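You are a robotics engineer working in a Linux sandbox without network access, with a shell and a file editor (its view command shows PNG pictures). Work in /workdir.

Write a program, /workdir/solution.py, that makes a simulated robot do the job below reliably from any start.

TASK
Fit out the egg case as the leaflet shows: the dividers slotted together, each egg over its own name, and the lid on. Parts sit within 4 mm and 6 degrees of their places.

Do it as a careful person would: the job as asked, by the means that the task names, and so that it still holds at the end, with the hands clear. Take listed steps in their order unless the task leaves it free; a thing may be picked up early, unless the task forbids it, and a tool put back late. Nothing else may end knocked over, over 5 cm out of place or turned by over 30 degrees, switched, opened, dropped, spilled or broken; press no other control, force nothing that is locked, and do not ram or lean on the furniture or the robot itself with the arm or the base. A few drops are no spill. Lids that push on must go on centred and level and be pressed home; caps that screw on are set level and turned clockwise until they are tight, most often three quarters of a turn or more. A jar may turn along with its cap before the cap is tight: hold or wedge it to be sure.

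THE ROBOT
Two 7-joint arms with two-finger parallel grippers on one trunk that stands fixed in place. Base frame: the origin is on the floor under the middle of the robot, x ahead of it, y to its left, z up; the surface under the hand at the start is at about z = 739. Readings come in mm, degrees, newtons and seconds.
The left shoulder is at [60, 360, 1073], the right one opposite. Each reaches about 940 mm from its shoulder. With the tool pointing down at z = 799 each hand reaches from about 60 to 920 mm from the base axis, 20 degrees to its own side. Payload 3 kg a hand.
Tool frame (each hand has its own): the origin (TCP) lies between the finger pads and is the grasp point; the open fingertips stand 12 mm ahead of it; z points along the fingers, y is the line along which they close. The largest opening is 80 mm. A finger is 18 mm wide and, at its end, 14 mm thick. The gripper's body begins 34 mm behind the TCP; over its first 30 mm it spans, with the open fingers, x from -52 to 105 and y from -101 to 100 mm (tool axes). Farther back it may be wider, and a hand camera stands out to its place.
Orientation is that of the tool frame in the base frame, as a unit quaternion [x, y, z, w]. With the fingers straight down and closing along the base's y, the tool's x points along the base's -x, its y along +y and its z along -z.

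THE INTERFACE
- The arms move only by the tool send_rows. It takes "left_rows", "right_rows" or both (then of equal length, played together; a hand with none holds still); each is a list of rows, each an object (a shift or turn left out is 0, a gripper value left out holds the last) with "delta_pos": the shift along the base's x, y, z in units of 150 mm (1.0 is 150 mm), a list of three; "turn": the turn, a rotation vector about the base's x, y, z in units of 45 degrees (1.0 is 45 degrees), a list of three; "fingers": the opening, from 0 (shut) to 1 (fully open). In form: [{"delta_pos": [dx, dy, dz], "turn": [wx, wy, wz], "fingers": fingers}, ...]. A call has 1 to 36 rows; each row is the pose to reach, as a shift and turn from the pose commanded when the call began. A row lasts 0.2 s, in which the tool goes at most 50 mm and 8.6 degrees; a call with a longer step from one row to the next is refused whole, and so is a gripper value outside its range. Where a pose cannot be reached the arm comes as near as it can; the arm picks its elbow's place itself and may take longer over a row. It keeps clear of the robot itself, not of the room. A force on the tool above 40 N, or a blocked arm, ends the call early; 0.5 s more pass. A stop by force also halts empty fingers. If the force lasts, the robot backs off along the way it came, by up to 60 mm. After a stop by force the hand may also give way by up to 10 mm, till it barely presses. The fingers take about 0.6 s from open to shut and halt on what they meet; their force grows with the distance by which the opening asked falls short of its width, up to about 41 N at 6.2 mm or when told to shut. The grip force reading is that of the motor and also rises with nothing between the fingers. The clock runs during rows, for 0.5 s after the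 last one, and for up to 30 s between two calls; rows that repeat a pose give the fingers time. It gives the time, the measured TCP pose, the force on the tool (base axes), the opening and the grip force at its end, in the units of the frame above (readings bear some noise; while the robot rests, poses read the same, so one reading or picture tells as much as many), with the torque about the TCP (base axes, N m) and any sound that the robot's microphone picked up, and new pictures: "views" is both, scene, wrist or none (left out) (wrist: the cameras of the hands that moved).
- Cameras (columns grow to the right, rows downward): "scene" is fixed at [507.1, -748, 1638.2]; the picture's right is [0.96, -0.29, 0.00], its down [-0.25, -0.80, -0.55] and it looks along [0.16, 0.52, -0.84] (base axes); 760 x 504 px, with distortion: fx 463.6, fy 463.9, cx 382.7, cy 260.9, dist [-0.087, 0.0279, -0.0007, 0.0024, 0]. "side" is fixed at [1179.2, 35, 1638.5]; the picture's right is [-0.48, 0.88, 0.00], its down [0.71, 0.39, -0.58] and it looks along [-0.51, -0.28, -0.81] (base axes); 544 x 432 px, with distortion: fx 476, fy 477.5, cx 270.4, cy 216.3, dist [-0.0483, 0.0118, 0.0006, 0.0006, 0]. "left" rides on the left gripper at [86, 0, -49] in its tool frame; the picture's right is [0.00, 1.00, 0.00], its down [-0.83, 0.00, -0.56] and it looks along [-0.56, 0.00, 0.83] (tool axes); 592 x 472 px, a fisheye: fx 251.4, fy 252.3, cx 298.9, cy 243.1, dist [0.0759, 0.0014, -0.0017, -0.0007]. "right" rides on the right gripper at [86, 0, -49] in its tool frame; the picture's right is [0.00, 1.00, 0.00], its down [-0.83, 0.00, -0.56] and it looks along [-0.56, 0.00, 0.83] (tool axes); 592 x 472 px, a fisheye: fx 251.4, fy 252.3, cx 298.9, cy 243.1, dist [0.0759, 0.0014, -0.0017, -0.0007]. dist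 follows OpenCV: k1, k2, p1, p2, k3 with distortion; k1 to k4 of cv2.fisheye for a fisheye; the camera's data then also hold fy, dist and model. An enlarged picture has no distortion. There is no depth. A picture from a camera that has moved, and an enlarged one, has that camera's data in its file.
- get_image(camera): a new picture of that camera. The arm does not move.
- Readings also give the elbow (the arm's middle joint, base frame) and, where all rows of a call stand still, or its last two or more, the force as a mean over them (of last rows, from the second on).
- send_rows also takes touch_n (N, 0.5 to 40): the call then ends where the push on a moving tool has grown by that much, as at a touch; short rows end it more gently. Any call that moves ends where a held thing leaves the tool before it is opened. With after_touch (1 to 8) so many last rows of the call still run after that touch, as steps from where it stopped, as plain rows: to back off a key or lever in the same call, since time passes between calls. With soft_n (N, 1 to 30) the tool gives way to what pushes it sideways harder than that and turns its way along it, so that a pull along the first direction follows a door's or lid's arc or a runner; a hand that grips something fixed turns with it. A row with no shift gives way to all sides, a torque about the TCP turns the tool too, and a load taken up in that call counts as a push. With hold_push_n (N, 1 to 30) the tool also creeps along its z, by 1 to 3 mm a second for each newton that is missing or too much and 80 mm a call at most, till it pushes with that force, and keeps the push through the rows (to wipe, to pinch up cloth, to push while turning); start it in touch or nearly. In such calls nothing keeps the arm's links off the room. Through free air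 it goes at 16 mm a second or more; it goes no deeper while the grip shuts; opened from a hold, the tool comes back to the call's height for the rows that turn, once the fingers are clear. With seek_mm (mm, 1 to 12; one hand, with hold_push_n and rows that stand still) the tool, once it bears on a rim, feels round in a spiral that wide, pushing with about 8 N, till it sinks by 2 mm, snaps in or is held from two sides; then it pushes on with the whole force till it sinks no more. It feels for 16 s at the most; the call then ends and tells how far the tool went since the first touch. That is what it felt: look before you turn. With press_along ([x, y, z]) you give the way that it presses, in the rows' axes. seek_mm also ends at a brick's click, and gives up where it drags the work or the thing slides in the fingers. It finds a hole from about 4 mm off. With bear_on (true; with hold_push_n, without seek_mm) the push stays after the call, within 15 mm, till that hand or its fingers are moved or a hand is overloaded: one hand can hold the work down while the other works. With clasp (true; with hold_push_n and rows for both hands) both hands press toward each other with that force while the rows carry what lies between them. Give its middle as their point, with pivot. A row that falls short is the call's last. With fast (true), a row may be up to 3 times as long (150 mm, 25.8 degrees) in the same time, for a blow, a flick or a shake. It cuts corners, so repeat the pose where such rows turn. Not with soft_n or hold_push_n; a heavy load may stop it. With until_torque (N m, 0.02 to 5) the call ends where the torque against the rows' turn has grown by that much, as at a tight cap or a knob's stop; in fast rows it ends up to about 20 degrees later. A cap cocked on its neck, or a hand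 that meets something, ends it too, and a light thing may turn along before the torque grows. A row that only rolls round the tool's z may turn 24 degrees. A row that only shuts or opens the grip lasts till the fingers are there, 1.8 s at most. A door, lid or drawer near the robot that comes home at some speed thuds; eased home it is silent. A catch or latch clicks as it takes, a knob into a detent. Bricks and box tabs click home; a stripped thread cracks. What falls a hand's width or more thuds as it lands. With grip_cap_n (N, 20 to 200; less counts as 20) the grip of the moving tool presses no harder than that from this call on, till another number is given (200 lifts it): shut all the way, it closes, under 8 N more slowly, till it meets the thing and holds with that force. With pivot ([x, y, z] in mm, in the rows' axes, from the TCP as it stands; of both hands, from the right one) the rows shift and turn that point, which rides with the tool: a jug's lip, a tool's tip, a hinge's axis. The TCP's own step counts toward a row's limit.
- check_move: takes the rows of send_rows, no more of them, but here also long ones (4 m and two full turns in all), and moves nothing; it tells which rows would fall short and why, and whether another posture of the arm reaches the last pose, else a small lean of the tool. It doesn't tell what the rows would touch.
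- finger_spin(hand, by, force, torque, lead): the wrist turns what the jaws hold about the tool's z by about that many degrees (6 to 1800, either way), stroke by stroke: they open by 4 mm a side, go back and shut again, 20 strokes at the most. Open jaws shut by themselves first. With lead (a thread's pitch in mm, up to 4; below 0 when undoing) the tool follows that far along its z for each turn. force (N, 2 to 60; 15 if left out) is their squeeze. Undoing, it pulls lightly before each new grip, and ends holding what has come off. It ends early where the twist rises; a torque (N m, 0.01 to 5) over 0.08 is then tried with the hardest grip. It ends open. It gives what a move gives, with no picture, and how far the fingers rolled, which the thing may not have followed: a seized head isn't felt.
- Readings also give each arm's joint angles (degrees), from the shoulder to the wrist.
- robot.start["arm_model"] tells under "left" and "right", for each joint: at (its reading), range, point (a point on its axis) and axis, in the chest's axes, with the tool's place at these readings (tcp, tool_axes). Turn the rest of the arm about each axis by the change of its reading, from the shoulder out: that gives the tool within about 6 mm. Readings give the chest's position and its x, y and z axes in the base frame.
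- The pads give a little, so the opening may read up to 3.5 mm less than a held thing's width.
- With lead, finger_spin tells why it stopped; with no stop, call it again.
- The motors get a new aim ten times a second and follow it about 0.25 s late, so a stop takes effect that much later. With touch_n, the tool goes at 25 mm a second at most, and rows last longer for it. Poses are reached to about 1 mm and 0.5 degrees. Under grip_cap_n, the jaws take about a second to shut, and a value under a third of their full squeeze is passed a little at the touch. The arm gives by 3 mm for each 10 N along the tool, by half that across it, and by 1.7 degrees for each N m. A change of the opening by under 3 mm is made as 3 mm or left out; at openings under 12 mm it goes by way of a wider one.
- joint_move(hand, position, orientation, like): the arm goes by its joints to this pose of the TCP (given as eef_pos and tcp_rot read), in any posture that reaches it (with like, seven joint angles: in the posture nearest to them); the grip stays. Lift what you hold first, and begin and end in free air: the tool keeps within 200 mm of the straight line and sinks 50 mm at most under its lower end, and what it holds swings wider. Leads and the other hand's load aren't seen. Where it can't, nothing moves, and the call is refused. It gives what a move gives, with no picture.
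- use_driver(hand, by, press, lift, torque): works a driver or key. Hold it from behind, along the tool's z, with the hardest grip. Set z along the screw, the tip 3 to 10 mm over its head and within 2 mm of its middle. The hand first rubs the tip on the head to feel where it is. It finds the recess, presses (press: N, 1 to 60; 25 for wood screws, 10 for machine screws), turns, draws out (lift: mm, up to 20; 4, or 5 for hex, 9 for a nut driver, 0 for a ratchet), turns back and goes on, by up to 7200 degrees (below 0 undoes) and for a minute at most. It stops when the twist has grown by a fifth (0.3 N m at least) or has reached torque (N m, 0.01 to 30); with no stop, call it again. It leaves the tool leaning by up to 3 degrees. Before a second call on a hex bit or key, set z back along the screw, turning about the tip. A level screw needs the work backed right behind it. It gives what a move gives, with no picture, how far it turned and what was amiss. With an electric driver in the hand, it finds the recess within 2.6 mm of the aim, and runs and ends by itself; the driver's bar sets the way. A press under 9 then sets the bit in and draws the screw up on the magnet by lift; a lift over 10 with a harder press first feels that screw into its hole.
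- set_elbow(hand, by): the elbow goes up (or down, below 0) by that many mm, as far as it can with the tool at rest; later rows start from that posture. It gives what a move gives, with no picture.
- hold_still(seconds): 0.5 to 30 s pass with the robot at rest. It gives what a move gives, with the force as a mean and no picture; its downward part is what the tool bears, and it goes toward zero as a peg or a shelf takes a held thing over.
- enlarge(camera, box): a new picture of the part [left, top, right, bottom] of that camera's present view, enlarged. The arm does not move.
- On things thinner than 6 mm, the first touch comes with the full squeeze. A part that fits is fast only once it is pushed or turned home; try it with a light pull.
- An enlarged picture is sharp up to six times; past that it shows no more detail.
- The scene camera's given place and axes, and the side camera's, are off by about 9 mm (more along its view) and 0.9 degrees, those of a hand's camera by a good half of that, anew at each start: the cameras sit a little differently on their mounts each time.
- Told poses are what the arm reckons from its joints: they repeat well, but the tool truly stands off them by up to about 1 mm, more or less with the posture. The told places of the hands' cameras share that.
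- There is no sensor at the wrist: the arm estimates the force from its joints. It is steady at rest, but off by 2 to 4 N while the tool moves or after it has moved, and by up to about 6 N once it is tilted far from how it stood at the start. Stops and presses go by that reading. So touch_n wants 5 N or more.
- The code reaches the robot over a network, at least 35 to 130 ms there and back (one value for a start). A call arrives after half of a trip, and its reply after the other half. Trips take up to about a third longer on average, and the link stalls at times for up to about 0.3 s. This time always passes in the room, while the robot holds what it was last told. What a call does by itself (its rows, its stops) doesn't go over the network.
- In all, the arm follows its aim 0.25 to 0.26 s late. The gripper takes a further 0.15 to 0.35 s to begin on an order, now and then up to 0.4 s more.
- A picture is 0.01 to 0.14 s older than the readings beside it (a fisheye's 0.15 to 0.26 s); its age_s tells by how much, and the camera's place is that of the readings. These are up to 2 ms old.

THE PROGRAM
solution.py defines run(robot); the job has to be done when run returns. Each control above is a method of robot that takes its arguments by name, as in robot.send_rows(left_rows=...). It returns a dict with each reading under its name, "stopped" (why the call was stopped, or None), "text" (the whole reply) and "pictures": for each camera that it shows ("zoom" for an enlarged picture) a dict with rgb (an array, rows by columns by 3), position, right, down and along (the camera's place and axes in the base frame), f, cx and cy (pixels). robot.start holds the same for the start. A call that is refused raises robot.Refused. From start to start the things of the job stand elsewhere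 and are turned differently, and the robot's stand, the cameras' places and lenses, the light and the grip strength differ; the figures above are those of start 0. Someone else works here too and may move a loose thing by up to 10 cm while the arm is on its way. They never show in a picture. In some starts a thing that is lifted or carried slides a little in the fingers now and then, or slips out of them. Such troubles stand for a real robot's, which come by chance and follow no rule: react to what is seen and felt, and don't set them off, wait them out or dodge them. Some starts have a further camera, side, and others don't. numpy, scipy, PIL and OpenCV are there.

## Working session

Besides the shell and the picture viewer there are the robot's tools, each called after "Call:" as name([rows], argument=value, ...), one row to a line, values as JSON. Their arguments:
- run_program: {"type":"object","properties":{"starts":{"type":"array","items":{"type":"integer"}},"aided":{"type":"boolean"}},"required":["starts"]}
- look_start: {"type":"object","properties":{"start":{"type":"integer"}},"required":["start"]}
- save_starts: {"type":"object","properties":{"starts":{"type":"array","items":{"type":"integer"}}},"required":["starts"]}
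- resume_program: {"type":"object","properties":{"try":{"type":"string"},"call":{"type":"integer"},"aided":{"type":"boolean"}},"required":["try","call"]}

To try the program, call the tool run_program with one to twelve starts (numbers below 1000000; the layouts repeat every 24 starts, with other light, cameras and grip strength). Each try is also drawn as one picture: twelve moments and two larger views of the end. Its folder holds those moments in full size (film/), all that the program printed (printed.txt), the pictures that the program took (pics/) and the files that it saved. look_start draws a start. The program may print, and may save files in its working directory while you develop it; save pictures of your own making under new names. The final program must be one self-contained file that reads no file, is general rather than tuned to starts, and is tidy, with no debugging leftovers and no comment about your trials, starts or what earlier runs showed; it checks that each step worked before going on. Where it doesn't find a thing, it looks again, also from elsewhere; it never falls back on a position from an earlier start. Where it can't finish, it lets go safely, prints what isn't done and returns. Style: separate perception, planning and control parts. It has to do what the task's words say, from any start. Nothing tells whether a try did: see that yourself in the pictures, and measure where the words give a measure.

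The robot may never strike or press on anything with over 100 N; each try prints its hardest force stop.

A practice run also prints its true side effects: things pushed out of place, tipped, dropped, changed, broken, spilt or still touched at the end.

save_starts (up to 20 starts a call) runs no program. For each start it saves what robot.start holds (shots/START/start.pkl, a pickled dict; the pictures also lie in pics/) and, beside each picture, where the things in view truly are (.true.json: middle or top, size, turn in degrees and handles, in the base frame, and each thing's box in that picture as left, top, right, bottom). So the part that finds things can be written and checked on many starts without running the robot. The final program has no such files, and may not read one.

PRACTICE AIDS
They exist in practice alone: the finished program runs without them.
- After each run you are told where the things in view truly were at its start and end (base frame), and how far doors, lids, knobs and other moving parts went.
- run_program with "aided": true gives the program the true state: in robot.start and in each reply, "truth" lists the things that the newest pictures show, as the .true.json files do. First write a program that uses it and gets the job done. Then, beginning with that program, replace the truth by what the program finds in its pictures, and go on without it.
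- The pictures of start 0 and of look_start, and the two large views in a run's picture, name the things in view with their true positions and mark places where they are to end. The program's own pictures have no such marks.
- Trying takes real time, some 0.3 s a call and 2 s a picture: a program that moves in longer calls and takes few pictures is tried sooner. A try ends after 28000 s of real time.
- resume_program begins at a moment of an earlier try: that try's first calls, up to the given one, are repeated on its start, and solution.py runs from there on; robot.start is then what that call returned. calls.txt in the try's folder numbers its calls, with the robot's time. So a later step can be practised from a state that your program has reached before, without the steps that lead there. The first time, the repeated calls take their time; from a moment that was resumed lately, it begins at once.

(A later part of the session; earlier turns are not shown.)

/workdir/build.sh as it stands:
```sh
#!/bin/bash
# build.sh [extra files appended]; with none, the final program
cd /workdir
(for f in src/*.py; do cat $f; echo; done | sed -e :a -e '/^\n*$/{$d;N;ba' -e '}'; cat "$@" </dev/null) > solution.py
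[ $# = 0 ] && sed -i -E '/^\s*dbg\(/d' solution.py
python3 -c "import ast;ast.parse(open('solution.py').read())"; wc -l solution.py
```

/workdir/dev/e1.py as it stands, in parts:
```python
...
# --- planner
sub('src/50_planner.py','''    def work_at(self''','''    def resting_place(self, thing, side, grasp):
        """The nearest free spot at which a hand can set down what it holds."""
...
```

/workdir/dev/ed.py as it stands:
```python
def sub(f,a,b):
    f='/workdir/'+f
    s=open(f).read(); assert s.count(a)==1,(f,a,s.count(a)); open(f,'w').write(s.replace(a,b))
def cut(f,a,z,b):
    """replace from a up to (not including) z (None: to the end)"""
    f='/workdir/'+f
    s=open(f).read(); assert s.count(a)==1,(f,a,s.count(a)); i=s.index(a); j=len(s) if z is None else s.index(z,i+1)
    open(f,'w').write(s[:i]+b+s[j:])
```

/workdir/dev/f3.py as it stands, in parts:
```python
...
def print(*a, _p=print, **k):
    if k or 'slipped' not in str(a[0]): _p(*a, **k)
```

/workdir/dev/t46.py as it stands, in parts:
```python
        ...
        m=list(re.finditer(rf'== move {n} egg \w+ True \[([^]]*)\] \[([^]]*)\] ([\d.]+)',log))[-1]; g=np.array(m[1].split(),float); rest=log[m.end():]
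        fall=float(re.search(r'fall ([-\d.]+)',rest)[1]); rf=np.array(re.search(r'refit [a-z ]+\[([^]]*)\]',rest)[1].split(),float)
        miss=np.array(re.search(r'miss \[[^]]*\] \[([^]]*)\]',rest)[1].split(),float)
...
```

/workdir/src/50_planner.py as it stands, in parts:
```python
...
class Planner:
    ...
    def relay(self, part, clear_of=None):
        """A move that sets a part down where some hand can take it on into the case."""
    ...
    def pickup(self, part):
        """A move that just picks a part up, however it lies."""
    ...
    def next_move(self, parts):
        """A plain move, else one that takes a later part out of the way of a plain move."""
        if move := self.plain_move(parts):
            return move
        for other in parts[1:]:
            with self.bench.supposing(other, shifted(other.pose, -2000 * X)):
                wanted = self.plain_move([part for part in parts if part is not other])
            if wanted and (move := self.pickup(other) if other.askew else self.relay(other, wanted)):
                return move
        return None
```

```bash
cd /workdir/dev && sed -i "s/^        fall=float/        if 'refit' not in rest or 'fall' not in rest: continue\n        fall=float/" t46.py && python3 t46.py 20
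```

```text
    023_start104 rook across [-0.42 -2.85] -4.0 fall 24 seen -3.3 miss 0.3 [12. -0. -0.]
    023_start111 thrush across [-1.5  -0.83] -4.0 fall 35 seen -3.3 miss 0.4 [ 0. -0.  0.]
    023_start113 thrush across [-2.55 -1.  ] -4.0 fall 34 seen -3.2 miss 0.9 [ 0. -0.  0.]
    025_start117 kestrel along [-2.44  1.4 ] -1.0 fall 30 seen -0.1 miss 0.9 [ 23.51  23.51 -87.75]
    025_start120 dove along [-0.41  0.6 ] -4.0 fall 11 seen -2.2 miss -0.2 [ -0.  -0. -90.]
    025_start126 dove along [-0.89 -0.56] -4.0 fall 10 seen -4.0 miss 0.3 [ 0. -0. 90.]
('dove', 'along') 32 mean [-0.65  0.29 -0.16 10.   -0.31] sd [0.77 0.57 1.33 0.48 1.01]
('grebe', 'along') 31 mean [ 0.18 -0.23 -0.52 10.06 -1.05] sd [0.54 0.61 0.62 0.69 0.7 ]
('kestrel', 'across') 19 mean [-0.93  0.3  -1.16 29.38 -0.95] sd [0.75 0.91 0.59 1.66 0.59]
('kestrel', 'along') 12 mean [-0.19  0.24  0.   32.73 -0.79] sd [0.88 0.73 0.41 1.12 0.7 ]
('nightjar', 'along') 32 mean [ 0.21  0.06 -0.44  9.68 -1.05] sd [0.6  0.67 0.7  0.62 0.79]
('plover', 'along') 32 mean [-0.05  0.08 -0.31  9.13 -0.61] sd [0.55 0.66 0.73 1.27 0.71]
('rook', 'across') 32 mean [-0.66 -0.6  -1.28 24.08 -1.13] sd [0.78 0.86 1.28 0.93 1.08]
('starling', 'across') 23 mean [-0.96 -0.1  -0.96 33.76 -1.11] sd [0.75 0.67 0.86 0.72 0.92]
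('starling', 'along') 8 mean [ 0.01  0.69  0.25 33.31 -1.54] sd [0.67 0.84 0.66 0.6  0.56]
('thrush', 'across') 30 mean [-0.69 -0.2  -1.13 33.6  -0.72] sd [0.98 0.66 1.41 0.94 1.2 ]
('thrush', 'along') 2 mean [-0.22 -0.03  0.5  33.1  -0.46] sd [0.64 0.07 0.5  0.99 0.57]
```

```bash
cd /workdir/dev && python3 - <<'E'
from ed import *
sub('src/50_planner.py','''            if wanted and (move := self.pickup(other) if other.askew else self.relay(other, wanted)):
                return move
''','''            move = wanted and (self.pickup(other) if other.askew else self.relay(other, wanted))
            if move:
                return move
''')
import glob
for f in glob.glob('../src/*.py'):
    s=open(f).read(); open(f,'w').write(s.rstrip('\n')+'\n')
E
cd .. && ./build.sh && grep -c dbg solution.py; python3 - <<'E'
import re
s=open('/workdir/solution.py').read()
print(re.findall(r'.*\n\n\n\n+.*',s), max(map(len,s.split('\n'))))
exec(s)
E
sed -n '/^def attempt/,/^class Job/p' solution.py; grep -n -i "start\b\|truth\|open(" solution.py | grep -v "start, end\|start)" | head -20
```

```text
2301 solution.py
0
[] 100
def attempt(step, tries=1):
    """Whether a step came off, at one of so many tries."""
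    for _ in range(tries):
        try:
            step()
            return True
        except Setback as setback:
            print(f"Setback: {setback}.")
    return False


class Job:
98:    """The shift and the turn, in the outer axes, that lead from start to end."""
946:        return fit_pose(shape, start, [view], spread, screens, axes=frame(start[:3, 3]))
1084:    def __init__(self, start, side):
1085:        model = start["arm_model"][side]
1089:        self.shoulder = shoulder + start["chest position"]
1538:        self.reach = Reach(robot.start, side)
1648:        start = self.aim
1649:        if not self.feel(shifted(start, -0.9 * force * Z), force, speed=8):
1650:            self.play([start] * 2)
```

Call:
run_program(starts=[200,201,202,203,204,205,206,207,208,209,210,211])

```text
start 200: the program ran to its end; ended at 489 s after 283 calls; force stops 0; side effects: none; picture: runs/027_start200/film.png
truly, at the start (base frame, mm): egg case middle [733.0, 149.0, 766.0], turned -81.0 degrees; long divider middle [743.0, -105.0, 758.0], turned -78.0 degrees; short divider middle [625.0, -129.0, 758.0], turned -78.0 degrees; short divider middle [664.0, -121.0, 758.0], turned -78.0 degrees; short divider middle [704.0, -113.0, 758.0], turned -78.0 degrees; boxed thrush egg middle [592.0, 209.0, 754.0], turned -61.0 degrees; boxed dove egg middle [853.0, 271.0, 755.0], turned -86.0 degrees; boxed plover egg middle [551.0, 405.0, 759.0], turned -32.0 degrees; boxed rook egg middle [656.0, 336.0, 758.0], turned -90.0 degrees; boxed kestrel egg middle [739.0, 379.0, 757.0], turned -30.0 degrees; boxed grebe egg middle [541.0, 279.0, 757.0], turned -49.0 degrees; boxed nightjar egg middle [754.0, 552.0, 756.0], turned -86.0 degrees;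 boxed starling egg middle [495.0, 499.0, 755.0], turned -86.0 degrees; glazed lid middle [866.0, -80.0, 755.0], turned -74.0 degrees; divider rack middle [684.0, -117.0, 747.0], turned -78.0 degrees
truly, at the end (base frame, mm): egg case middle [674.0, 125.0, 766.0], turned -109.0 degrees; long divider middle [674.0, 125.0, 758.0], turned -109.0 degrees; short divider middle [657.0, 76.0, 758.0], turned -18.0 degrees; short divider middle [690.0, 174.0, 758.0], turned -19.0 degrees; short divider middle [674.0, 125.0, 758.0], turned -19.0 degrees; boxed thrush egg middle [723.0, 190.0, 762.0], turned -109.0 degrees; boxed dove egg middle [708.0, 142.0, 763.0], turned -109.0 degrees; boxed plover egg middle [689.0, 92.0, 767.0], turned -109.0 degrees; boxed rook egg middle [673.0, 43.0, 766.0], turned -109.0 degrees; boxed kestrel egg middle [675.0, 208.0, 765.0], turned -110.0 degrees; boxed grebe egg middle [657.0, 158.0, 765.0], turned -109.0 degrees; boxed nightjar egg middle [640.0, 109.0, 764.0], turned -109.0 degrees; boxed starling egg middle [624.0, 59.0, 763.0], turned -109.0 degrees; glazed lid middle [674.0, 125.0, 804.0], turned -109.0 degrees
Setback: the grebe egg was not as it had been.
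The egg case is fitted out.

start 201: the program ran to its end; ended at 454 s after 268 calls; force stops 0; side effects: none; picture: runs/027_start201/film.png
truly, at the start (base frame, mm): egg case middle [782.0, 139.0, 771.0], turned -66.0 degrees; long divider middle [765.0, -129.0, 763.0], turned -86.0 degrees; short divider middle [645.0, -137.0, 763.0], turned -86.0 degrees; short divider middle [685.0, -134.0, 763.0], turned -86.0 degrees; short divider middle [725.0, -132.0, 763.0], turned -86.0 degrees; boxed thrush egg middle [683.0, 333.0, 759.0], turned -44.0 degrees; boxed dove egg middle [761.0, 311.0, 760.0], turned -69.0 degrees; boxed plover egg middle [535.0, 399.0, 764.0], turned -55.0 degrees; boxed rook egg middle [717.0, 464.0, 763.0], turned -57.0 degrees; boxed kestrel egg middle [767.0, 381.0, 763.0], turned -58.0 degrees; boxed grebe egg middle [606.0, 223.0, 762.0], turned -53.0 degrees; boxed nightjar egg middle [729.0, 541.0, 761.0], turned -36.0 degrees; boxed starling egg middle [507.0, 463.0, 760.0], turned -67.0 degrees; glazed lid middle [913.0, -109.0, 760.0], turned -62.0 degrees; divider rack middle [705.0, -133.0, 752.0], turned -86.0 degrees
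truly, at the end (base frame, mm): egg case middle [686.0, 103.0, 771.0], turned -57.0 degrees; long divider middle [686.0, 104.0, 763.0], turned -57.0 degrees; short divider middle [714.0, 61.0, 763.0], turned -146.0 degrees; short divider middle [658.0, 147.0, 763.0], turned -147.0 degrees; short divider middle [686.0, 104.0, 763.0], turned -147.0 degrees; boxed thrush egg middle [665.0, 183.0, 767.0], turned -58.0 degrees; boxed dove egg middle [693.0, 139.0, 768.0], turned -57.0 degrees; boxed plover egg middle [722.0, 94.0, 772.0], turned -61.0 degrees; boxed rook egg middle [749.0, 54.0, 771.0], turned -58.0 degrees; boxed kestrel egg middle [622.0, 156.0, 771.0], turned -58.0 degrees; boxed grebe egg middle [650.0, 111.0, 770.0], turned -56.0 degrees; boxed nightjar egg middle [679.0, 68.0, 769.0], turned -60.0 degrees; boxed starling egg middle [706.0, 26.0, 768.0], turned -58.0 degrees; glazed lid middle [686.0, 103.0, 809.0], turned -57.0 degrees
The egg case is fitted out.

start 202: the program ran to its end; ended at 438 s after 259 calls; force stops 0; side effects: none; picture: runs/027_start202/film.png
truly, at the start (base frame, mm): egg case middle [779.0, 54.0, 763.0], turned -79.0 degrees; long divider middle [747.0, -188.0, 755.0], turned -85.0 degrees; short divider middle [628.0, -199.0, 755.0], turned -85.0 degrees; short divider middle [668.0, -195.0, 755.0], turned -85.0 degrees; short divider middle [708.0, -192.0, 755.0], turned -85.0 degrees; boxed thrush egg middle [726.0, 240.0, 750.0], turned -91.0 degrees; boxed dove egg middle [876.0, 202.0, 752.0], turned -77.0 degrees; boxed plover egg middle [606.0, 338.0, 755.0], turned -66.0 degrees; boxed rook egg middle [728.0, 342.0, 754.0], turned -93.0 degrees; boxed kestrel egg middle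 [807.0, 362.0, 754.0], turned -97.0 degrees; boxed grebe egg middle [588.0, 156.0, 754.0], turned -81.0 degrees; boxed nightjar egg middle [724.0, 441.0, 752.0], turned -90.0 degrees; boxed starling egg middle [601.0, 427.0, 751.0], turned -70.0 degrees; glazed lid middle [884.0, -227.0, 752.0], turned -73.0 degrees; divider rack middle [688.0, -193.0, 743.0], turned -85.0 degrees
truly, at the end (base frame, mm): egg case middle [685.0, 42.0, 763.0], turned -106.0 degrees; long divider middle [684.0, 43.0, 755.0], turned -106.0 degrees; short divider middle [670.0, -8.0, 755.0], turned -16.0 degrees; short divider middle [699.0, 93.0, 755.0], turned -16.0 degrees; short divider middle [685.0, 43.0, 755.0], turned -16.0 degrees; boxed thrush egg middle [731.0, 112.0, 758.0], turned -107.0 degrees; boxed dove egg middle [717.0, 60.0, 760.0], turned -106.0 degrees; boxed plover egg middle [702.0, 10.0, 763.0], turned -106.0 degrees; boxed rook egg middle [687.0, -38.0, 762.0], turned -108.0 degrees; boxed kestrel egg middle [681.0, 124.0, 762.0], turned -107.0 degrees; boxed grebe egg middle [666.0, 74.0, 762.0], turned -106.0 degrees; boxed nightjar egg middle [652.0, 25.0, 760.0], turned -107.0 degrees; boxed starling egg middle [638.0, -24.0, 759.0], turned -107.0 degrees; glazed lid middle [685.0, 43.0, 801.0], turned -106.0 degrees; divider rack middle [688.0, -193.0, 743.0], turned -85.0 degrees
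The egg case is fitted out.

start 203: the program ran to its end; ended at 507 s after 284 calls; force stops 0; side effects: none; picture: runs/027_start203/film.png
truly, at the start (base frame, mm): egg case middle [756.0, 132.0, 769.0], turned -70.0 degrees; long divider middle [791.0, -160.0, 761.0], turned -69.0 degrees; short divider middle [679.0, -204.0, 761.0], turned -69.0 degrees; short divider middle [716.0, -189.0, 761.0], turned -69.0 degrees; short divider middle [754.0, -174.0, 761.0], turned -69.0 degrees; boxed thrush egg middle [717.0, 342.0, 757.0], turned -59.0 degrees; boxed dove egg middle [791.0, 323.0, 758.0], turned -67.0 degrees; boxed plover egg middle [634.0, 389.0, 761.0], turned -68.0 degrees; boxed rook egg middle [778.0, 403.0, 761.0], turned -82.0 degrees; boxed kestrel egg middle [836.0, 453.0, 760.0], turned -39.0 degrees; boxed grebe egg middle [593.0, 200.0, 760.0], turned -89.0 degrees; boxed nightjar egg middle [570.0, 375.0, 758.0], turned -79.0 degrees; boxed starling egg middle [591.0, 515.0, 758.0], turned -99.0 degrees; glazed lid middle [899.0, -124.0, 758.0], turned -81.0 degrees
truly, at the end (base frame, mm): egg case middle [649.0, 40.0, 769.0], turned -79.0 degrees; long divider middle [649.0, 40.0, 761.0], turned -79.0 degrees; short divider middle [658.0, -12.0, 761.0], turned -169.0 degrees; short divider middle [639.0, 91.0, 761.0], turned -169.0 degrees; short divider middle [649.0, 39.0, 761.0], turned -169.0 degrees; boxed thrush egg middle [659.0, 123.0, 765.0], turned -80.0 degrees; boxed dove egg middle [671.0, 70.0, 766.0], turned -79.0 degrees; boxed plover egg middle [679.0, 19.0, 769.0], turned -79.0 degrees; boxed rook egg middle [689.0, -31.0, 769.0], turned -80.0 degrees; boxed kestrel egg middle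 [608.0, 112.0, 768.0], turned -81.0 degrees; boxed grebe egg middle [617.0, 59.0, 768.0], turned -79.0 degrees; boxed nightjar egg middle [627.0, 9.0, 766.0], turned -79.0 degrees; boxed starling egg middle [638.0, -41.0, 766.0], turned -80.0 degrees; glazed lid middle [649.0, 39.0, 807.0], turned -79.0 degrees
Setback: the rook egg was not as it had been.
The egg case is fitted out.

start 204: the program ran to its end; ended at 459 s after 256 calls; force stops 0; side effects: none; picture: runs/027_start204/film.png
truly, at the start (base frame, mm): egg case middle [786.0, 136.0, 778.0], turned -112.0 degrees; long divider middle [794.0, -143.0, 770.0], turned -77.0 degrees; short divider middle [677.0, -170.0, 770.0], turned -77.0 degrees; short divider middle [716.0, -161.0, 770.0], turned -77.0 degrees; short divider middle [755.0, -152.0, 770.0], turned -77.0 degrees; boxed thrush egg middle [706.0, 307.0, 765.0], turned -63.0 degrees; boxed dove egg middle [809.0, 323.0, 767.0], turned -68.0 degrees; boxed plover egg middle [580.0, 381.0, 770.0], turned -91.0 degrees; boxed rook egg middle [655.0, 380.0, 769.0], turned -98.0 degrees; boxed kestrel egg middle [740.0, 399.0, 769.0], turned -91.0 degrees; boxed grebe egg middle [594.0, 312.0, 768.0], turned -52.0 degrees; boxed nightjar egg middle [667.0, 492.0, 767.0], turned -57.0 degrees; boxed starling egg middle [510.0, 473.0, 766.0], turned -65.0 degrees; glazed lid middle [917.0, -133.0, 767.0], turned -91.0 degrees; divider rack middle [736.0, -156.0, 758.0], turned -77.0 degrees
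truly, at the end (base frame, mm): egg case middle [654.0, 78.0, 778.0], turned -85.0 degrees; long divider middle [655.0, 77.0, 770.0], turned -85.0 degrees; short divider middle [659.0, 26.0, 770.0], turned -176.0 degrees; short divider middle [651.0, 130.0, 770.0], turned -175.0 degrees; short divider middle [655.0, 78.0, 770.0], turned -175.0 degrees; boxed thrush egg middle [674.0, 159.0, 773.0], turned -86.0 degrees; boxed dove egg middle [678.0, 106.0, 775.0], turned -85.0 degrees; boxed plover egg middle [682.0, 54.0, 778.0], turned -85.0 degrees; boxed rook egg middle [685.0, 3.0, 777.0], turned -87.0 degrees; boxed kestrel egg middle [622.0, 154.0, 777.0], turned -86.0 degrees; boxed grebe egg middle [626.0, 101.0, 776.0], turned -86.0 degrees; boxed nightjar egg middle [630.0, 49.0, 775.0], turned -86.0 degrees; boxed starling egg middle [635.0, -1.0, 774.0], turned -85.0 degrees; glazed lid middle [654.0, 77.0, 816.0], turned -85.0 degrees
The egg case is fitted out.

start 205: the program ran to its end; ended at 522 s after 289 calls; force stops 0; side effects: none; picture: runs/027_start205/film.png
truly, at the start (base frame, mm): egg case middle [729.0, 8.0, 770.0], turned -50.0 degrees; long divider middle [778.0, -317.0, 762.0], turned -93.0 degrees; short divider middle [658.0, -310.0, 762.0], turned -93.0 degrees; short divider middle [698.0, -312.0, 762.0], turned -93.0 degrees; short divider middle [738.0, -315.0, 762.0], turned -93.0 degrees; boxed thrush egg middle [728.0, 205.0, 757.0], turned -80.0 degrees; boxed dove egg middle [800.0, 219.0, 759.0], turned -75.0 degrees; boxed plover egg middle [660.0, 282.0, 762.0], turned -83.0 degrees; boxed rook egg middle [720.0, 300.0, 761.0], turned -89.0 degrees; boxed kestrel egg middle [779.0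, 316.0, 761.0], turned -82.0 degrees; boxed grebe egg middle [601.0, 205.0, 761.0], turned -110.0 degrees; boxed nightjar egg middle [721.0, 373.0, 759.0], turned -79.0 degrees; boxed starling egg middle [582.0, 343.0, 759.0], turned -122.0 degrees; glazed lid middle [894.0, -262.0, 759.0], turned -82.0 degrees; divider rack middle [718.0, -313.0, 750.0], turned -93.0 degrees
truly, at the end (base frame, mm): egg case middle [647.0, 25.0, 770.0], turned -76.0 degrees; long divider middle [648.0, 25.0, 762.0], turned -76.0 degrees; short divider middle [660.0, -25.0, 762.0], turned -166.0 degrees; short divider middle [636.0, 76.0, 762.0], turned -166.0 degrees; short divider middle [647.0, 25.0, 762.0], turned -166.0 degrees; boxed thrush egg middle [654.0, 107.0, 765.0], turned -77.0 degrees; boxed dove egg middle [667.0, 56.0, 767.0], turned -77.0 degrees; boxed plover egg middle [679.0, 6.0, 770.0], turned -76.0 degrees; boxed rook egg middle [691.0, -44.0, 769.0], turned -77.0 degrees; boxed kestrel egg middle [603.0, 96.0, 769.0], turned -77.0 degrees; boxed grebe egg middle [616.0, 44.0, 769.0], turned -77.0 degrees; boxed nightjar egg middle [628.0, -7.0, 767.0], turned -77.0 degrees; boxed starling egg middle [640.0, -58.0, 767.0], turned -77.0 degrees; glazed lid middle [647.0, 25.0, 808.0], turned -76.0 degrees; divider rack middle [718.0, -313.0, 750.0], turned -93.0 degrees
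The egg case is fitted out.

start 206: the program ran to its end; ended at 494 s after 289 calls; force stops 0; side effects: none; picture: runs/027_start206/film.png
truly, at the start (base frame, mm): egg case middle [714.0, 118.0, 766.0], turned -93.0 degrees; long divider middle [767.0, -165.0, 758.0], turned -81.0 degrees; short divider middle [648.0, -184.0, 758.0], turned -81.0 degrees; short divider middle [688.0, -178.0, 758.0], turned -81.0 degrees; short divider middle [727.0, -172.0, 758.0], turned -81.0 degrees; boxed thrush egg middle [694.0, 291.0, 753.0], turned -66.0 degrees; boxed dove egg middle [849.0, 296.0, 755.0], turned -75.0 degrees; boxed plover egg middle [557.0, 352.0, 758.0], turned -47.0 degrees; boxed rook egg middle [779.0, 298.0, 757.0], turned -75.0 degrees; boxed kestrel egg middle [757.0, 357.0, 757.0], turned -70.0 degrees; boxed grebe egg middle [651.0, 365.0, 756.0], turned -43.0 degrees; boxed nightjar egg middle [734.0, 477.0, 755.0], turned -37.0 degrees; boxed starling egg middle [591.0, 468.0, 754.0], turned -96.0 degrees; glazed lid middle [876.0, -175.0, 755.0], turned -73.0 degrees; divider rack middle [708.0, -175.0, 746.0], turned -81.0 degrees
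truly, at the end (base frame, mm): egg case middle [634.0, 93.0, 766.0], turned -83.0 degrees; long divider middle [635.0, 93.0, 758.0], turned -83.0 degrees; short divider middle [641.0, 42.0, 758.0], turned -173.0 degrees; short divider middle [628.0, 144.0, 758.0], turned -173.0 degrees; short divider middle [634.0, 93.0, 758.0], turned -173.0 degrees; boxed thrush egg middle [651.0, 173.0, 761.0], turned -84.0 degrees; boxed dove egg middle [657.0, 122.0, 763.0], turned -83.0 degrees; boxed plover egg middle [663.0, 69.0, 766.0], turned -85.0 degrees; boxed rook egg middle [669.0, 18.0, 765.0], turned -84.0 degrees; boxed kestrel egg middle [600.0, 168.0, 765.0], turned -84.0 degrees; boxed grebe egg middle [605.0, 115.0, 764.0], turned -83.0 degrees; boxed nightjar egg middle [612.0, 64.0, 763.0], turned -83.0 degrees; boxed starling egg middle [618.0, 13.0, 762.0], turned -84.0 degrees; glazed lid middle [634.0, 92.0, 804.0], turned -83.0 degrees
Setback: the case was not as it had been.
The egg case is fitted out.

start 207: the program ran to its end; ended at 498 s after 301 calls; force stops 0; side effects: none; picture: runs/027_start207/film.png
truly, at the start (base frame, mm): egg case middle [783.0, -57.0, 761.0], turned -78.0 degrees; long divider middle [698.0, -384.0, 753.0], turned -90.0 degrees; short divider middle [578.0, -385.0, 753.0], turned -90.0 degrees; short divider middle [618.0, -384.0, 753.0], turned -90.0 degrees; short divider middle [658.0, -384.0, 753.0], turned -90.0 degrees; boxed thrush egg middle [754.0, 126.0, 749.0], turned -66.0 degrees; boxed dove egg middle [826.0, 111.0, 750.0], turned -82.0 degrees; boxed plover egg middle [642.0, 228.0, 754.0], turned -94.0 degrees; boxed rook egg middle [819.0, 224.0, 753.0], turned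 -97.0 degrees; boxed kestrel egg middle [906.0, 110.0, 752.0], turned -48.0 degrees; boxed grebe egg middle [681.0, 123.0, 752.0], turned -102.0 degrees; boxed nightjar egg middle [810.0, 327.0, 751.0], turned -60.0 degrees; boxed starling egg middle [662.0, 315.0, 750.0], turned -96.0 degrees; glazed lid middle [883.0, -368.0, 750.0], turned -76.0 degrees; divider rack middle [638.0, -384.0, 742.0], turned -90.0 degrees
truly, at the end (base frame, mm): egg case middle [640.0, -56.0, 761.0], turned -95.0 degrees; long divider middle [640.0, -56.0, 753.0], turned -95.0 degrees; short divider middle [636.0, -108.0, 753.0], turned 175.0 degrees; short divider middle [645.0, -5.0, 753.0], turned 175.0 degrees; short divider middle [640.0, -57.0, 753.0], turned 175.0 degrees; boxed thrush egg middle [672.0, 20.0, 757.0], turned -96.0 degrees; boxed dove egg middle [669.0, -32.0, 758.0], turned -94.0 degrees; boxed plover egg middle [663.0, -85.0, 762.0], turned -95.0 degrees; boxed rook egg middle [659.0, -136.0, 761.0], turned -96.0 degrees; boxed kestrel egg middle [621.0, 25.0, 760.0], turned -96.0 degrees; boxed grebe egg middle [616.0, -28.0, 760.0], turned -94.0 degrees; boxed nightjar egg middle [611.0, -80.0, 759.0], turned -95.0 degrees; boxed starling egg middle [607.0, -131.0, 758.0], turned -96.0 degrees; glazed lid middle [640.0, -56.0, 799.0], turned -95.0 degrees; divider rack middle [638.0, -384.0, 742.0], turned -90.0 degrees
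Setback: the starling egg was not as it had been.
The egg case is fitted out.

start 208: the program ran to its end; ended at 559 s after 316 calls; force stops 0; side effects: none; picture: runs/027_start208/film.png
truly, at the start (base frame, mm): egg case middle [798.0, -168.0, 762.0], turned -119.0 degrees; long divider middle [670.0, -498.0, 754.0], turned -119.0 degrees; short divider middle [565.0, -440.0, 754.0], turned -119.0 degrees; short divider middle [600.0, -459.0, 754.0], turned -119.0 degrees; short divider middle [635.0, -478.0, 754.0], turned -119.0 degrees; boxed thrush egg middle [657.0, -16.0, 750.0], turned -62.0 degrees; boxed dove egg middle [860.0, 27.0, 751.0], turned -123.0 degrees; boxed plover egg middle [665.0, 157.0, 755.0], turned -69.0 degrees; boxed rook egg middle [777.0, 63.0, 754.0], turned -71.0 degrees; boxed kestrel egg middle [860.0, 143.0, 754.0], turned -63.0 degrees; boxed grebe egg middle [643.0, 59.0, 753.0], turned -99.0 degrees; boxed nightjar egg middle [835.0, 252.0, 752.0], turned -82.0 degrees; boxed starling egg middle [714.0, 252.0, 751.0], turned -75.0 degrees; glazed lid middle [836.0, -478.0, 751.0], turned -115.0 degrees; divider rack middle [618.0, -469.0, 743.0], turned -119.0 degrees
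truly, at the end (base frame, mm): egg case middle [692.0, -142.0, 762.0], turned -146.0 degrees; long divider middle [692.0, -142.0, 754.0], turned -146.0 degrees; short divider middle [649.0, -171.0, 754.0], turned -56.0 degrees; short divider middle [735.0, -112.0, 754.0], turned -56.0 degrees; short divider middle [692.0, -142.0, 754.0], turned -56.0 degrees; boxed thrush egg middle [770.0, -120.0, 758.0], turned -144.0 degrees; boxed dove egg middle [729.0, -150.0, 759.0], turned -146.0 degrees; boxed plover egg middle [686.0, -179.0, 763.0], turned -146.0 degrees; boxed rook egg middle [641.0, -208.0, 762.0], turned -146.0 degrees; boxed kestrel egg middle [741.0, -77.0, 762.0], turned -146.0 degrees; boxed grebe egg middle [699.0, -106.0, 761.0], turned -150.0 degrees; boxed nightjar egg middle [655.0, -137.0, 760.0], turned -147.0 degrees; boxed starling egg middle [613.0, -164.0, 759.0], turned -146.0 degrees; glazed lid middle [692.0, -142.0, 800.0], turned -146.0 degrees; divider rack middle [618.0, -469.0, 743.0], turned -119.0 degrees
Setback: the rook egg was not as it had been.
The egg case is fitted out.

start 209: the program ran to its end; ended at 462 s after 262 calls; force stops 0; side effects: none; picture: runs/027_start209/film.png
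truly, at the start (base frame, mm): egg case middle [791.0, 88.0, 768.0], turned -101.0 degrees; long divider middle [760.0, -196.0, 760.0], turned -81.0 degrees; short divider middle [642.0, -214.0, 760.0], turned -81.0 degrees; short divider middle [681.0, -208.0, 760.0], turned -81.0 degrees; short divider middle [721.0, -202.0, 760.0], turned -81.0 degrees; boxed thrush egg middle [637.0, 181.0, 755.0], turned -89.0 degrees; boxed dove egg middle [774.0, 286.0, 757.0], turned -69.0 degrees; boxed plover egg middle [554.0, 320.0, 760.0], turned -70.0 degrees; boxed rook egg middle [620.0, 360.0, 759.0], turned -82.0 degrees; boxed kestrel egg middle [876.0, 293.0, 759.0], turned -50.0 degrees; boxed grebe egg middle [614.0, 243.0, 758.0], turned -93.0 degrees; boxed nightjar egg middle [732.0, 434.0, 757.0], turned -100.0 degrees; boxed starling egg middle [598.0, 428.0, 756.0], turned -100.0 degrees; glazed lid middle [908.0, -218.0, 757.0], turned -105.0 degrees; divider rack middle [701.0, -205.0, 748.0], turned -81.0 degrees
truly, at the end (base frame, mm): egg case middle [660.0, 21.0, 768.0], turned -83.0 degrees; long divider middle [660.0, 21.0, 760.0], turned -83.0 degrees; short divider middle [666.0, -31.0, 760.0], turned -173.0 degrees; short divider middle [654.0, 72.0, 760.0], turned -173.0 degrees; short divider middle [660.0, 21.0, 760.0], turned -173.0 degrees; boxed thrush egg middle [676.0, 102.0, 763.0], turned -84.0 degrees; boxed dove egg middle [683.0, 51.0, 765.0], turned -82.0 degrees; boxed plover egg middle [689.0, -2.0, 768.0], turned -83.0 degrees; boxed rook egg middle [695.0, -53.0, 767.0], turned -84.0 degrees; boxed kestrel egg middle [625.0, 96.0, 767.0], turned -83.0 degrees; boxed grebe egg middle [631.0, 44.0, 766.0], turned -83.0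 degrees; boxed nightjar egg middle [637.0, -8.0, 765.0], turned -83.0 degrees; boxed starling egg middle [642.0, -60.0, 764.0], turned -84.0 degrees; glazed lid middle [660.0, 21.0, 806.0], turned -83.0 degrees; divider rack middle [701.0, -205.0, 748.0], turned -82.0 degrees
The egg case is fitted out.

start 210: the program ran to its end; ended at 606 s after 344 calls; force stops 0; side effects: none; picture: runs/027_start210/film.png
truly, at the start (base frame, mm): egg case middle [778.0, -8.0, 765.0], turned -117.0 degrees; long divider middle [784.0, -304.0, 757.0], turned -95.0 degrees; short divider middle [665.0, -293.0, 757.0], turned -95.0 degrees; short divider middle [705.0, -297.0, 757.0], turned -95.0 degrees; short divider middle [745.0, -300.0, 757.0], turned -95.0 degrees; boxed thrush egg middle [834.0, 169.0, 752.0], turned -57.0 degrees; boxed dove egg middle [937.0, 224.0, 754.0], turned -94.0 degrees; boxed plover egg middle [645.0, 273.0, 757.0], turned -99.0 degrees; boxed rook egg middle [762.0, 270.0, 756.0], turned -111.0 degrees; boxed kestrel egg middle [842.0, 303.0, 756.0], turned -55.0 degrees; boxed grebe egg middle [687.0, 172.0, 756.0], turned -112.0 degrees; boxed nightjar egg middle [702.0, 394.0, 754.0], turned -47.0 degrees; boxed starling egg middle [626.0, 401.0, 753.0], turned -81.0 degrees; glazed lid middle [941.0, -290.0, 754.0], turned -110.0 degrees; divider rack middle [725.0, -299.0, 745.0], turned -95.0 degrees
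truly, at the end (base frame, mm): egg case middle [674.0, -6.0, 765.0], turned -90.0 degrees; long divider middle [674.0, -6.0, 757.0], turned -90.0 degrees; short divider middle [674.0, -58.0, 757.0], turned -180.0 degrees; short divider middle [673.0, 46.0, 757.0], turned -180.0 degrees; short divider middle [673.0, -6.0, 757.0], turned -180.0 degrees; boxed thrush egg middle [697.0, 73.0, 760.0], turned -91.0 degrees; boxed dove egg middle [700.0, 21.0, 762.0], turned -90.0 degrees; boxed plover egg middle [700.0, -31.0, 765.0], turned -90.0 degrees; boxed rook egg middle [700.0, -84.0, 764.0], turned -91.0 degrees; boxed kestrel egg middle [647.0, 72.0, 764.0], turned -92.0 degrees; boxed grebe egg middle [648.0, 20.0, 764.0], turned -90.0 degrees; boxed nightjar egg middle [648.0, -32.0, 762.0], turned -90.0 degrees; boxed starling egg middle [648.0, -84.0, 761.0], turned -91.0 degrees; glazed lid middle [673.0, -7.0, 803.0], turned -90.0 degrees; divider rack middle [725.0, -299.0, 745.0], turned -95.0 degrees
Setback: the long divider slipped out of the fingers.
The egg case is fitted out.

start 211: the program ran to its end; ended at 532 s after 285 calls; force stops 0; side effects: none; picture: runs/027_start211/film.png
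truly, at the start (base frame, mm): egg case middle [797.0, 123.0, 763.0], turned -99.0 degrees; long divider middle [820.0, -134.0, 755.0], turned -77.0 degrees; short divider middle [703.0, -160.0, 755.0], turned -77.0 degrees; short divider middle [742.0, -151.0, 755.0], turned -77.0 degrees; short divider middle [781.0, -142.0, 755.0], turned -77.0 degrees; boxed thrush egg middle [675.0, 313.0, 750.0], turned -37.0 degrees; boxed dove egg middle [765.0, 346.0, 752.0], turned -99.0 degrees; boxed plover egg middle [547.0, 381.0, 755.0], turned -38.0 degrees; boxed rook egg middle [681.0, 445.0, 754.0], turned -59.0 degrees; boxed kestrel egg middle [824.0, 418.0, 754.0], turned -48.0 degrees; boxed grebe egg middle [634.0, 223.0, 753.0], turned -76.0 degrees; boxed nightjar egg middle [744.0, 512.0, 752.0], turned -47.0 degrees; boxed starling egg middle [566.0, 489.0, 751.0], turned -56.0 degrees; glazed lid middle [926.0, -150.0, 752.0], turned -77.0 degrees
truly, at the end (base frame, mm): egg case middle [667.0, 67.0, 763.0], turned -72.0 degrees; long divider middle [667.0, 67.0, 755.0], turned -72.0 degrees; short divider middle [683.0, 18.0, 755.0], turned -162.0 degrees; short divider middle [651.0, 116.0, 755.0], turned -162.0 degrees; short divider middle [667.0, 67.0, 755.0], turned -162.0 degrees; boxed thrush egg middle [667.0, 149.0, 758.0], turned -72.0 degrees; boxed dove egg middle [684.0, 100.0, 760.0], turned -72.0 degrees; boxed plover egg middle [701.0, 51.0, 763.0], turned -72.0 degrees; boxed rook egg middle [716.0, 2.0, 762.0], turned -72.0 degrees; boxed kestrel egg middle [618.0, 134.0, 762.0], turned -73.0 degrees; boxed grebe egg middle [634.0, 83.0, 761.0], turned -74.0 degrees; boxed nightjar egg middle [651.0, 34.0, 760.0], turned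 -72.0 degrees; boxed starling egg middle [667.0, -15.0, 759.0], turned -73.0 degrees; glazed lid middle [667.0, 67.0, 801.0], turned -72.0 degrees
The egg case is fitted out.
```

```bash
cd /workdir && ls -d runs/027_* && wc -l solution.py && python -c "import ast;ast.parse(open('solution.py').read());print('parses')" && grep -nE "dbg\(|truth|open\(|pickle|imwrite|\.save\(|TODO|start [0-9]" solution.py; ls runs/027_start210; cat runs/027_start210/printed.txt | tail -30
```

```text
runs/027_start200
runs/027_start201
runs/027_start202
runs/027_start203
runs/027_start204
runs/027_start205
runs/027_start206
runs/027_start207
runs/027_start208
runs/027_start209
runs/027_start210
runs/027_start211
2301 solution.py
parses
calls.txt
film
film.png
pics
printed.txt
solution.py
Setback: the long divider slipped out of the fingers.
The egg case is fitted out.
```

View /workdir/runs/027_start210/film.png

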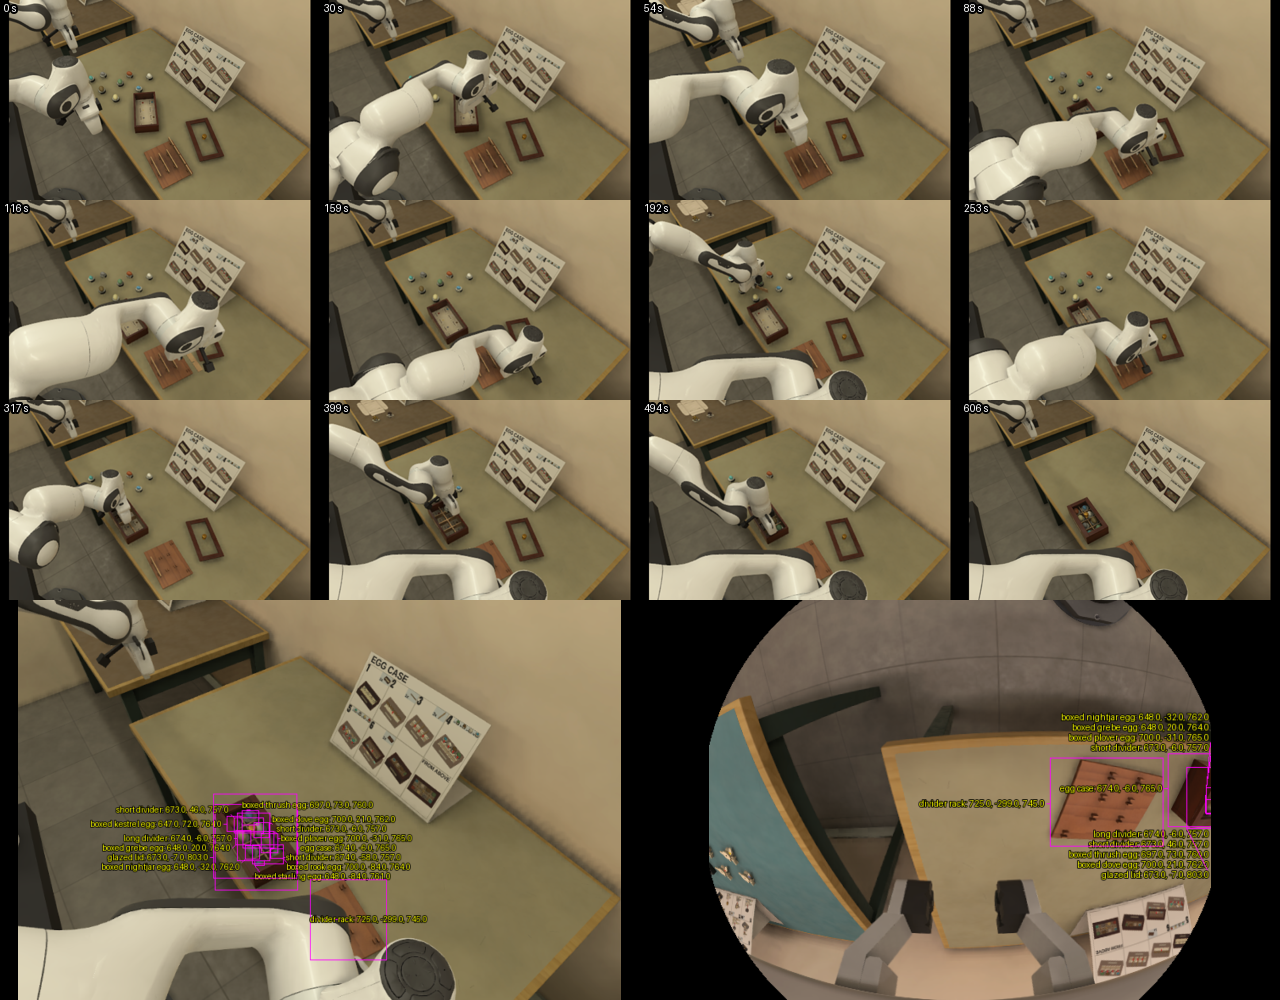

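```bash
cd /workdir && for d in runs/027_*; do cmp -s solution.py $d/solution.py && s=same || s=DIFFERENT; echo "$d $s :: $(tr '\n' ' ' < $d/printed.txt)"; done
```

```text
runs/027_start200 same :: Setback: the grebe egg was not as it had been. The egg case is fitted out. 
runs/027_start201 same :: The egg case is fitted out. 
runs/027_start202 same :: The egg case is fitted out. 
runs/027_start203 same :: Setback: the rook egg was not as it had been. The egg case is fitted out. 
runs/027_start204 same :: The egg case is fitted out. 
runs/027_start205 same :: The egg case is fitted out. 
runs/027_start206 same :: Setback: the case was not as it had been. The egg case is fitted out. 
runs/027_start207 same :: Setback: the starling egg was not as it had been. The egg case is fitted out. 
runs/027_start208 same :: Setback: the rook egg was not as it had been. The egg case is fitted out. 
runs/027_start209 same :: The egg case is fitted out. 
runs/027_start210 same :: Setback: the long divider slipped out of the fingers. The egg case is fitted out. 
runs/027_start211 same :: The egg case is fitted out. 
```

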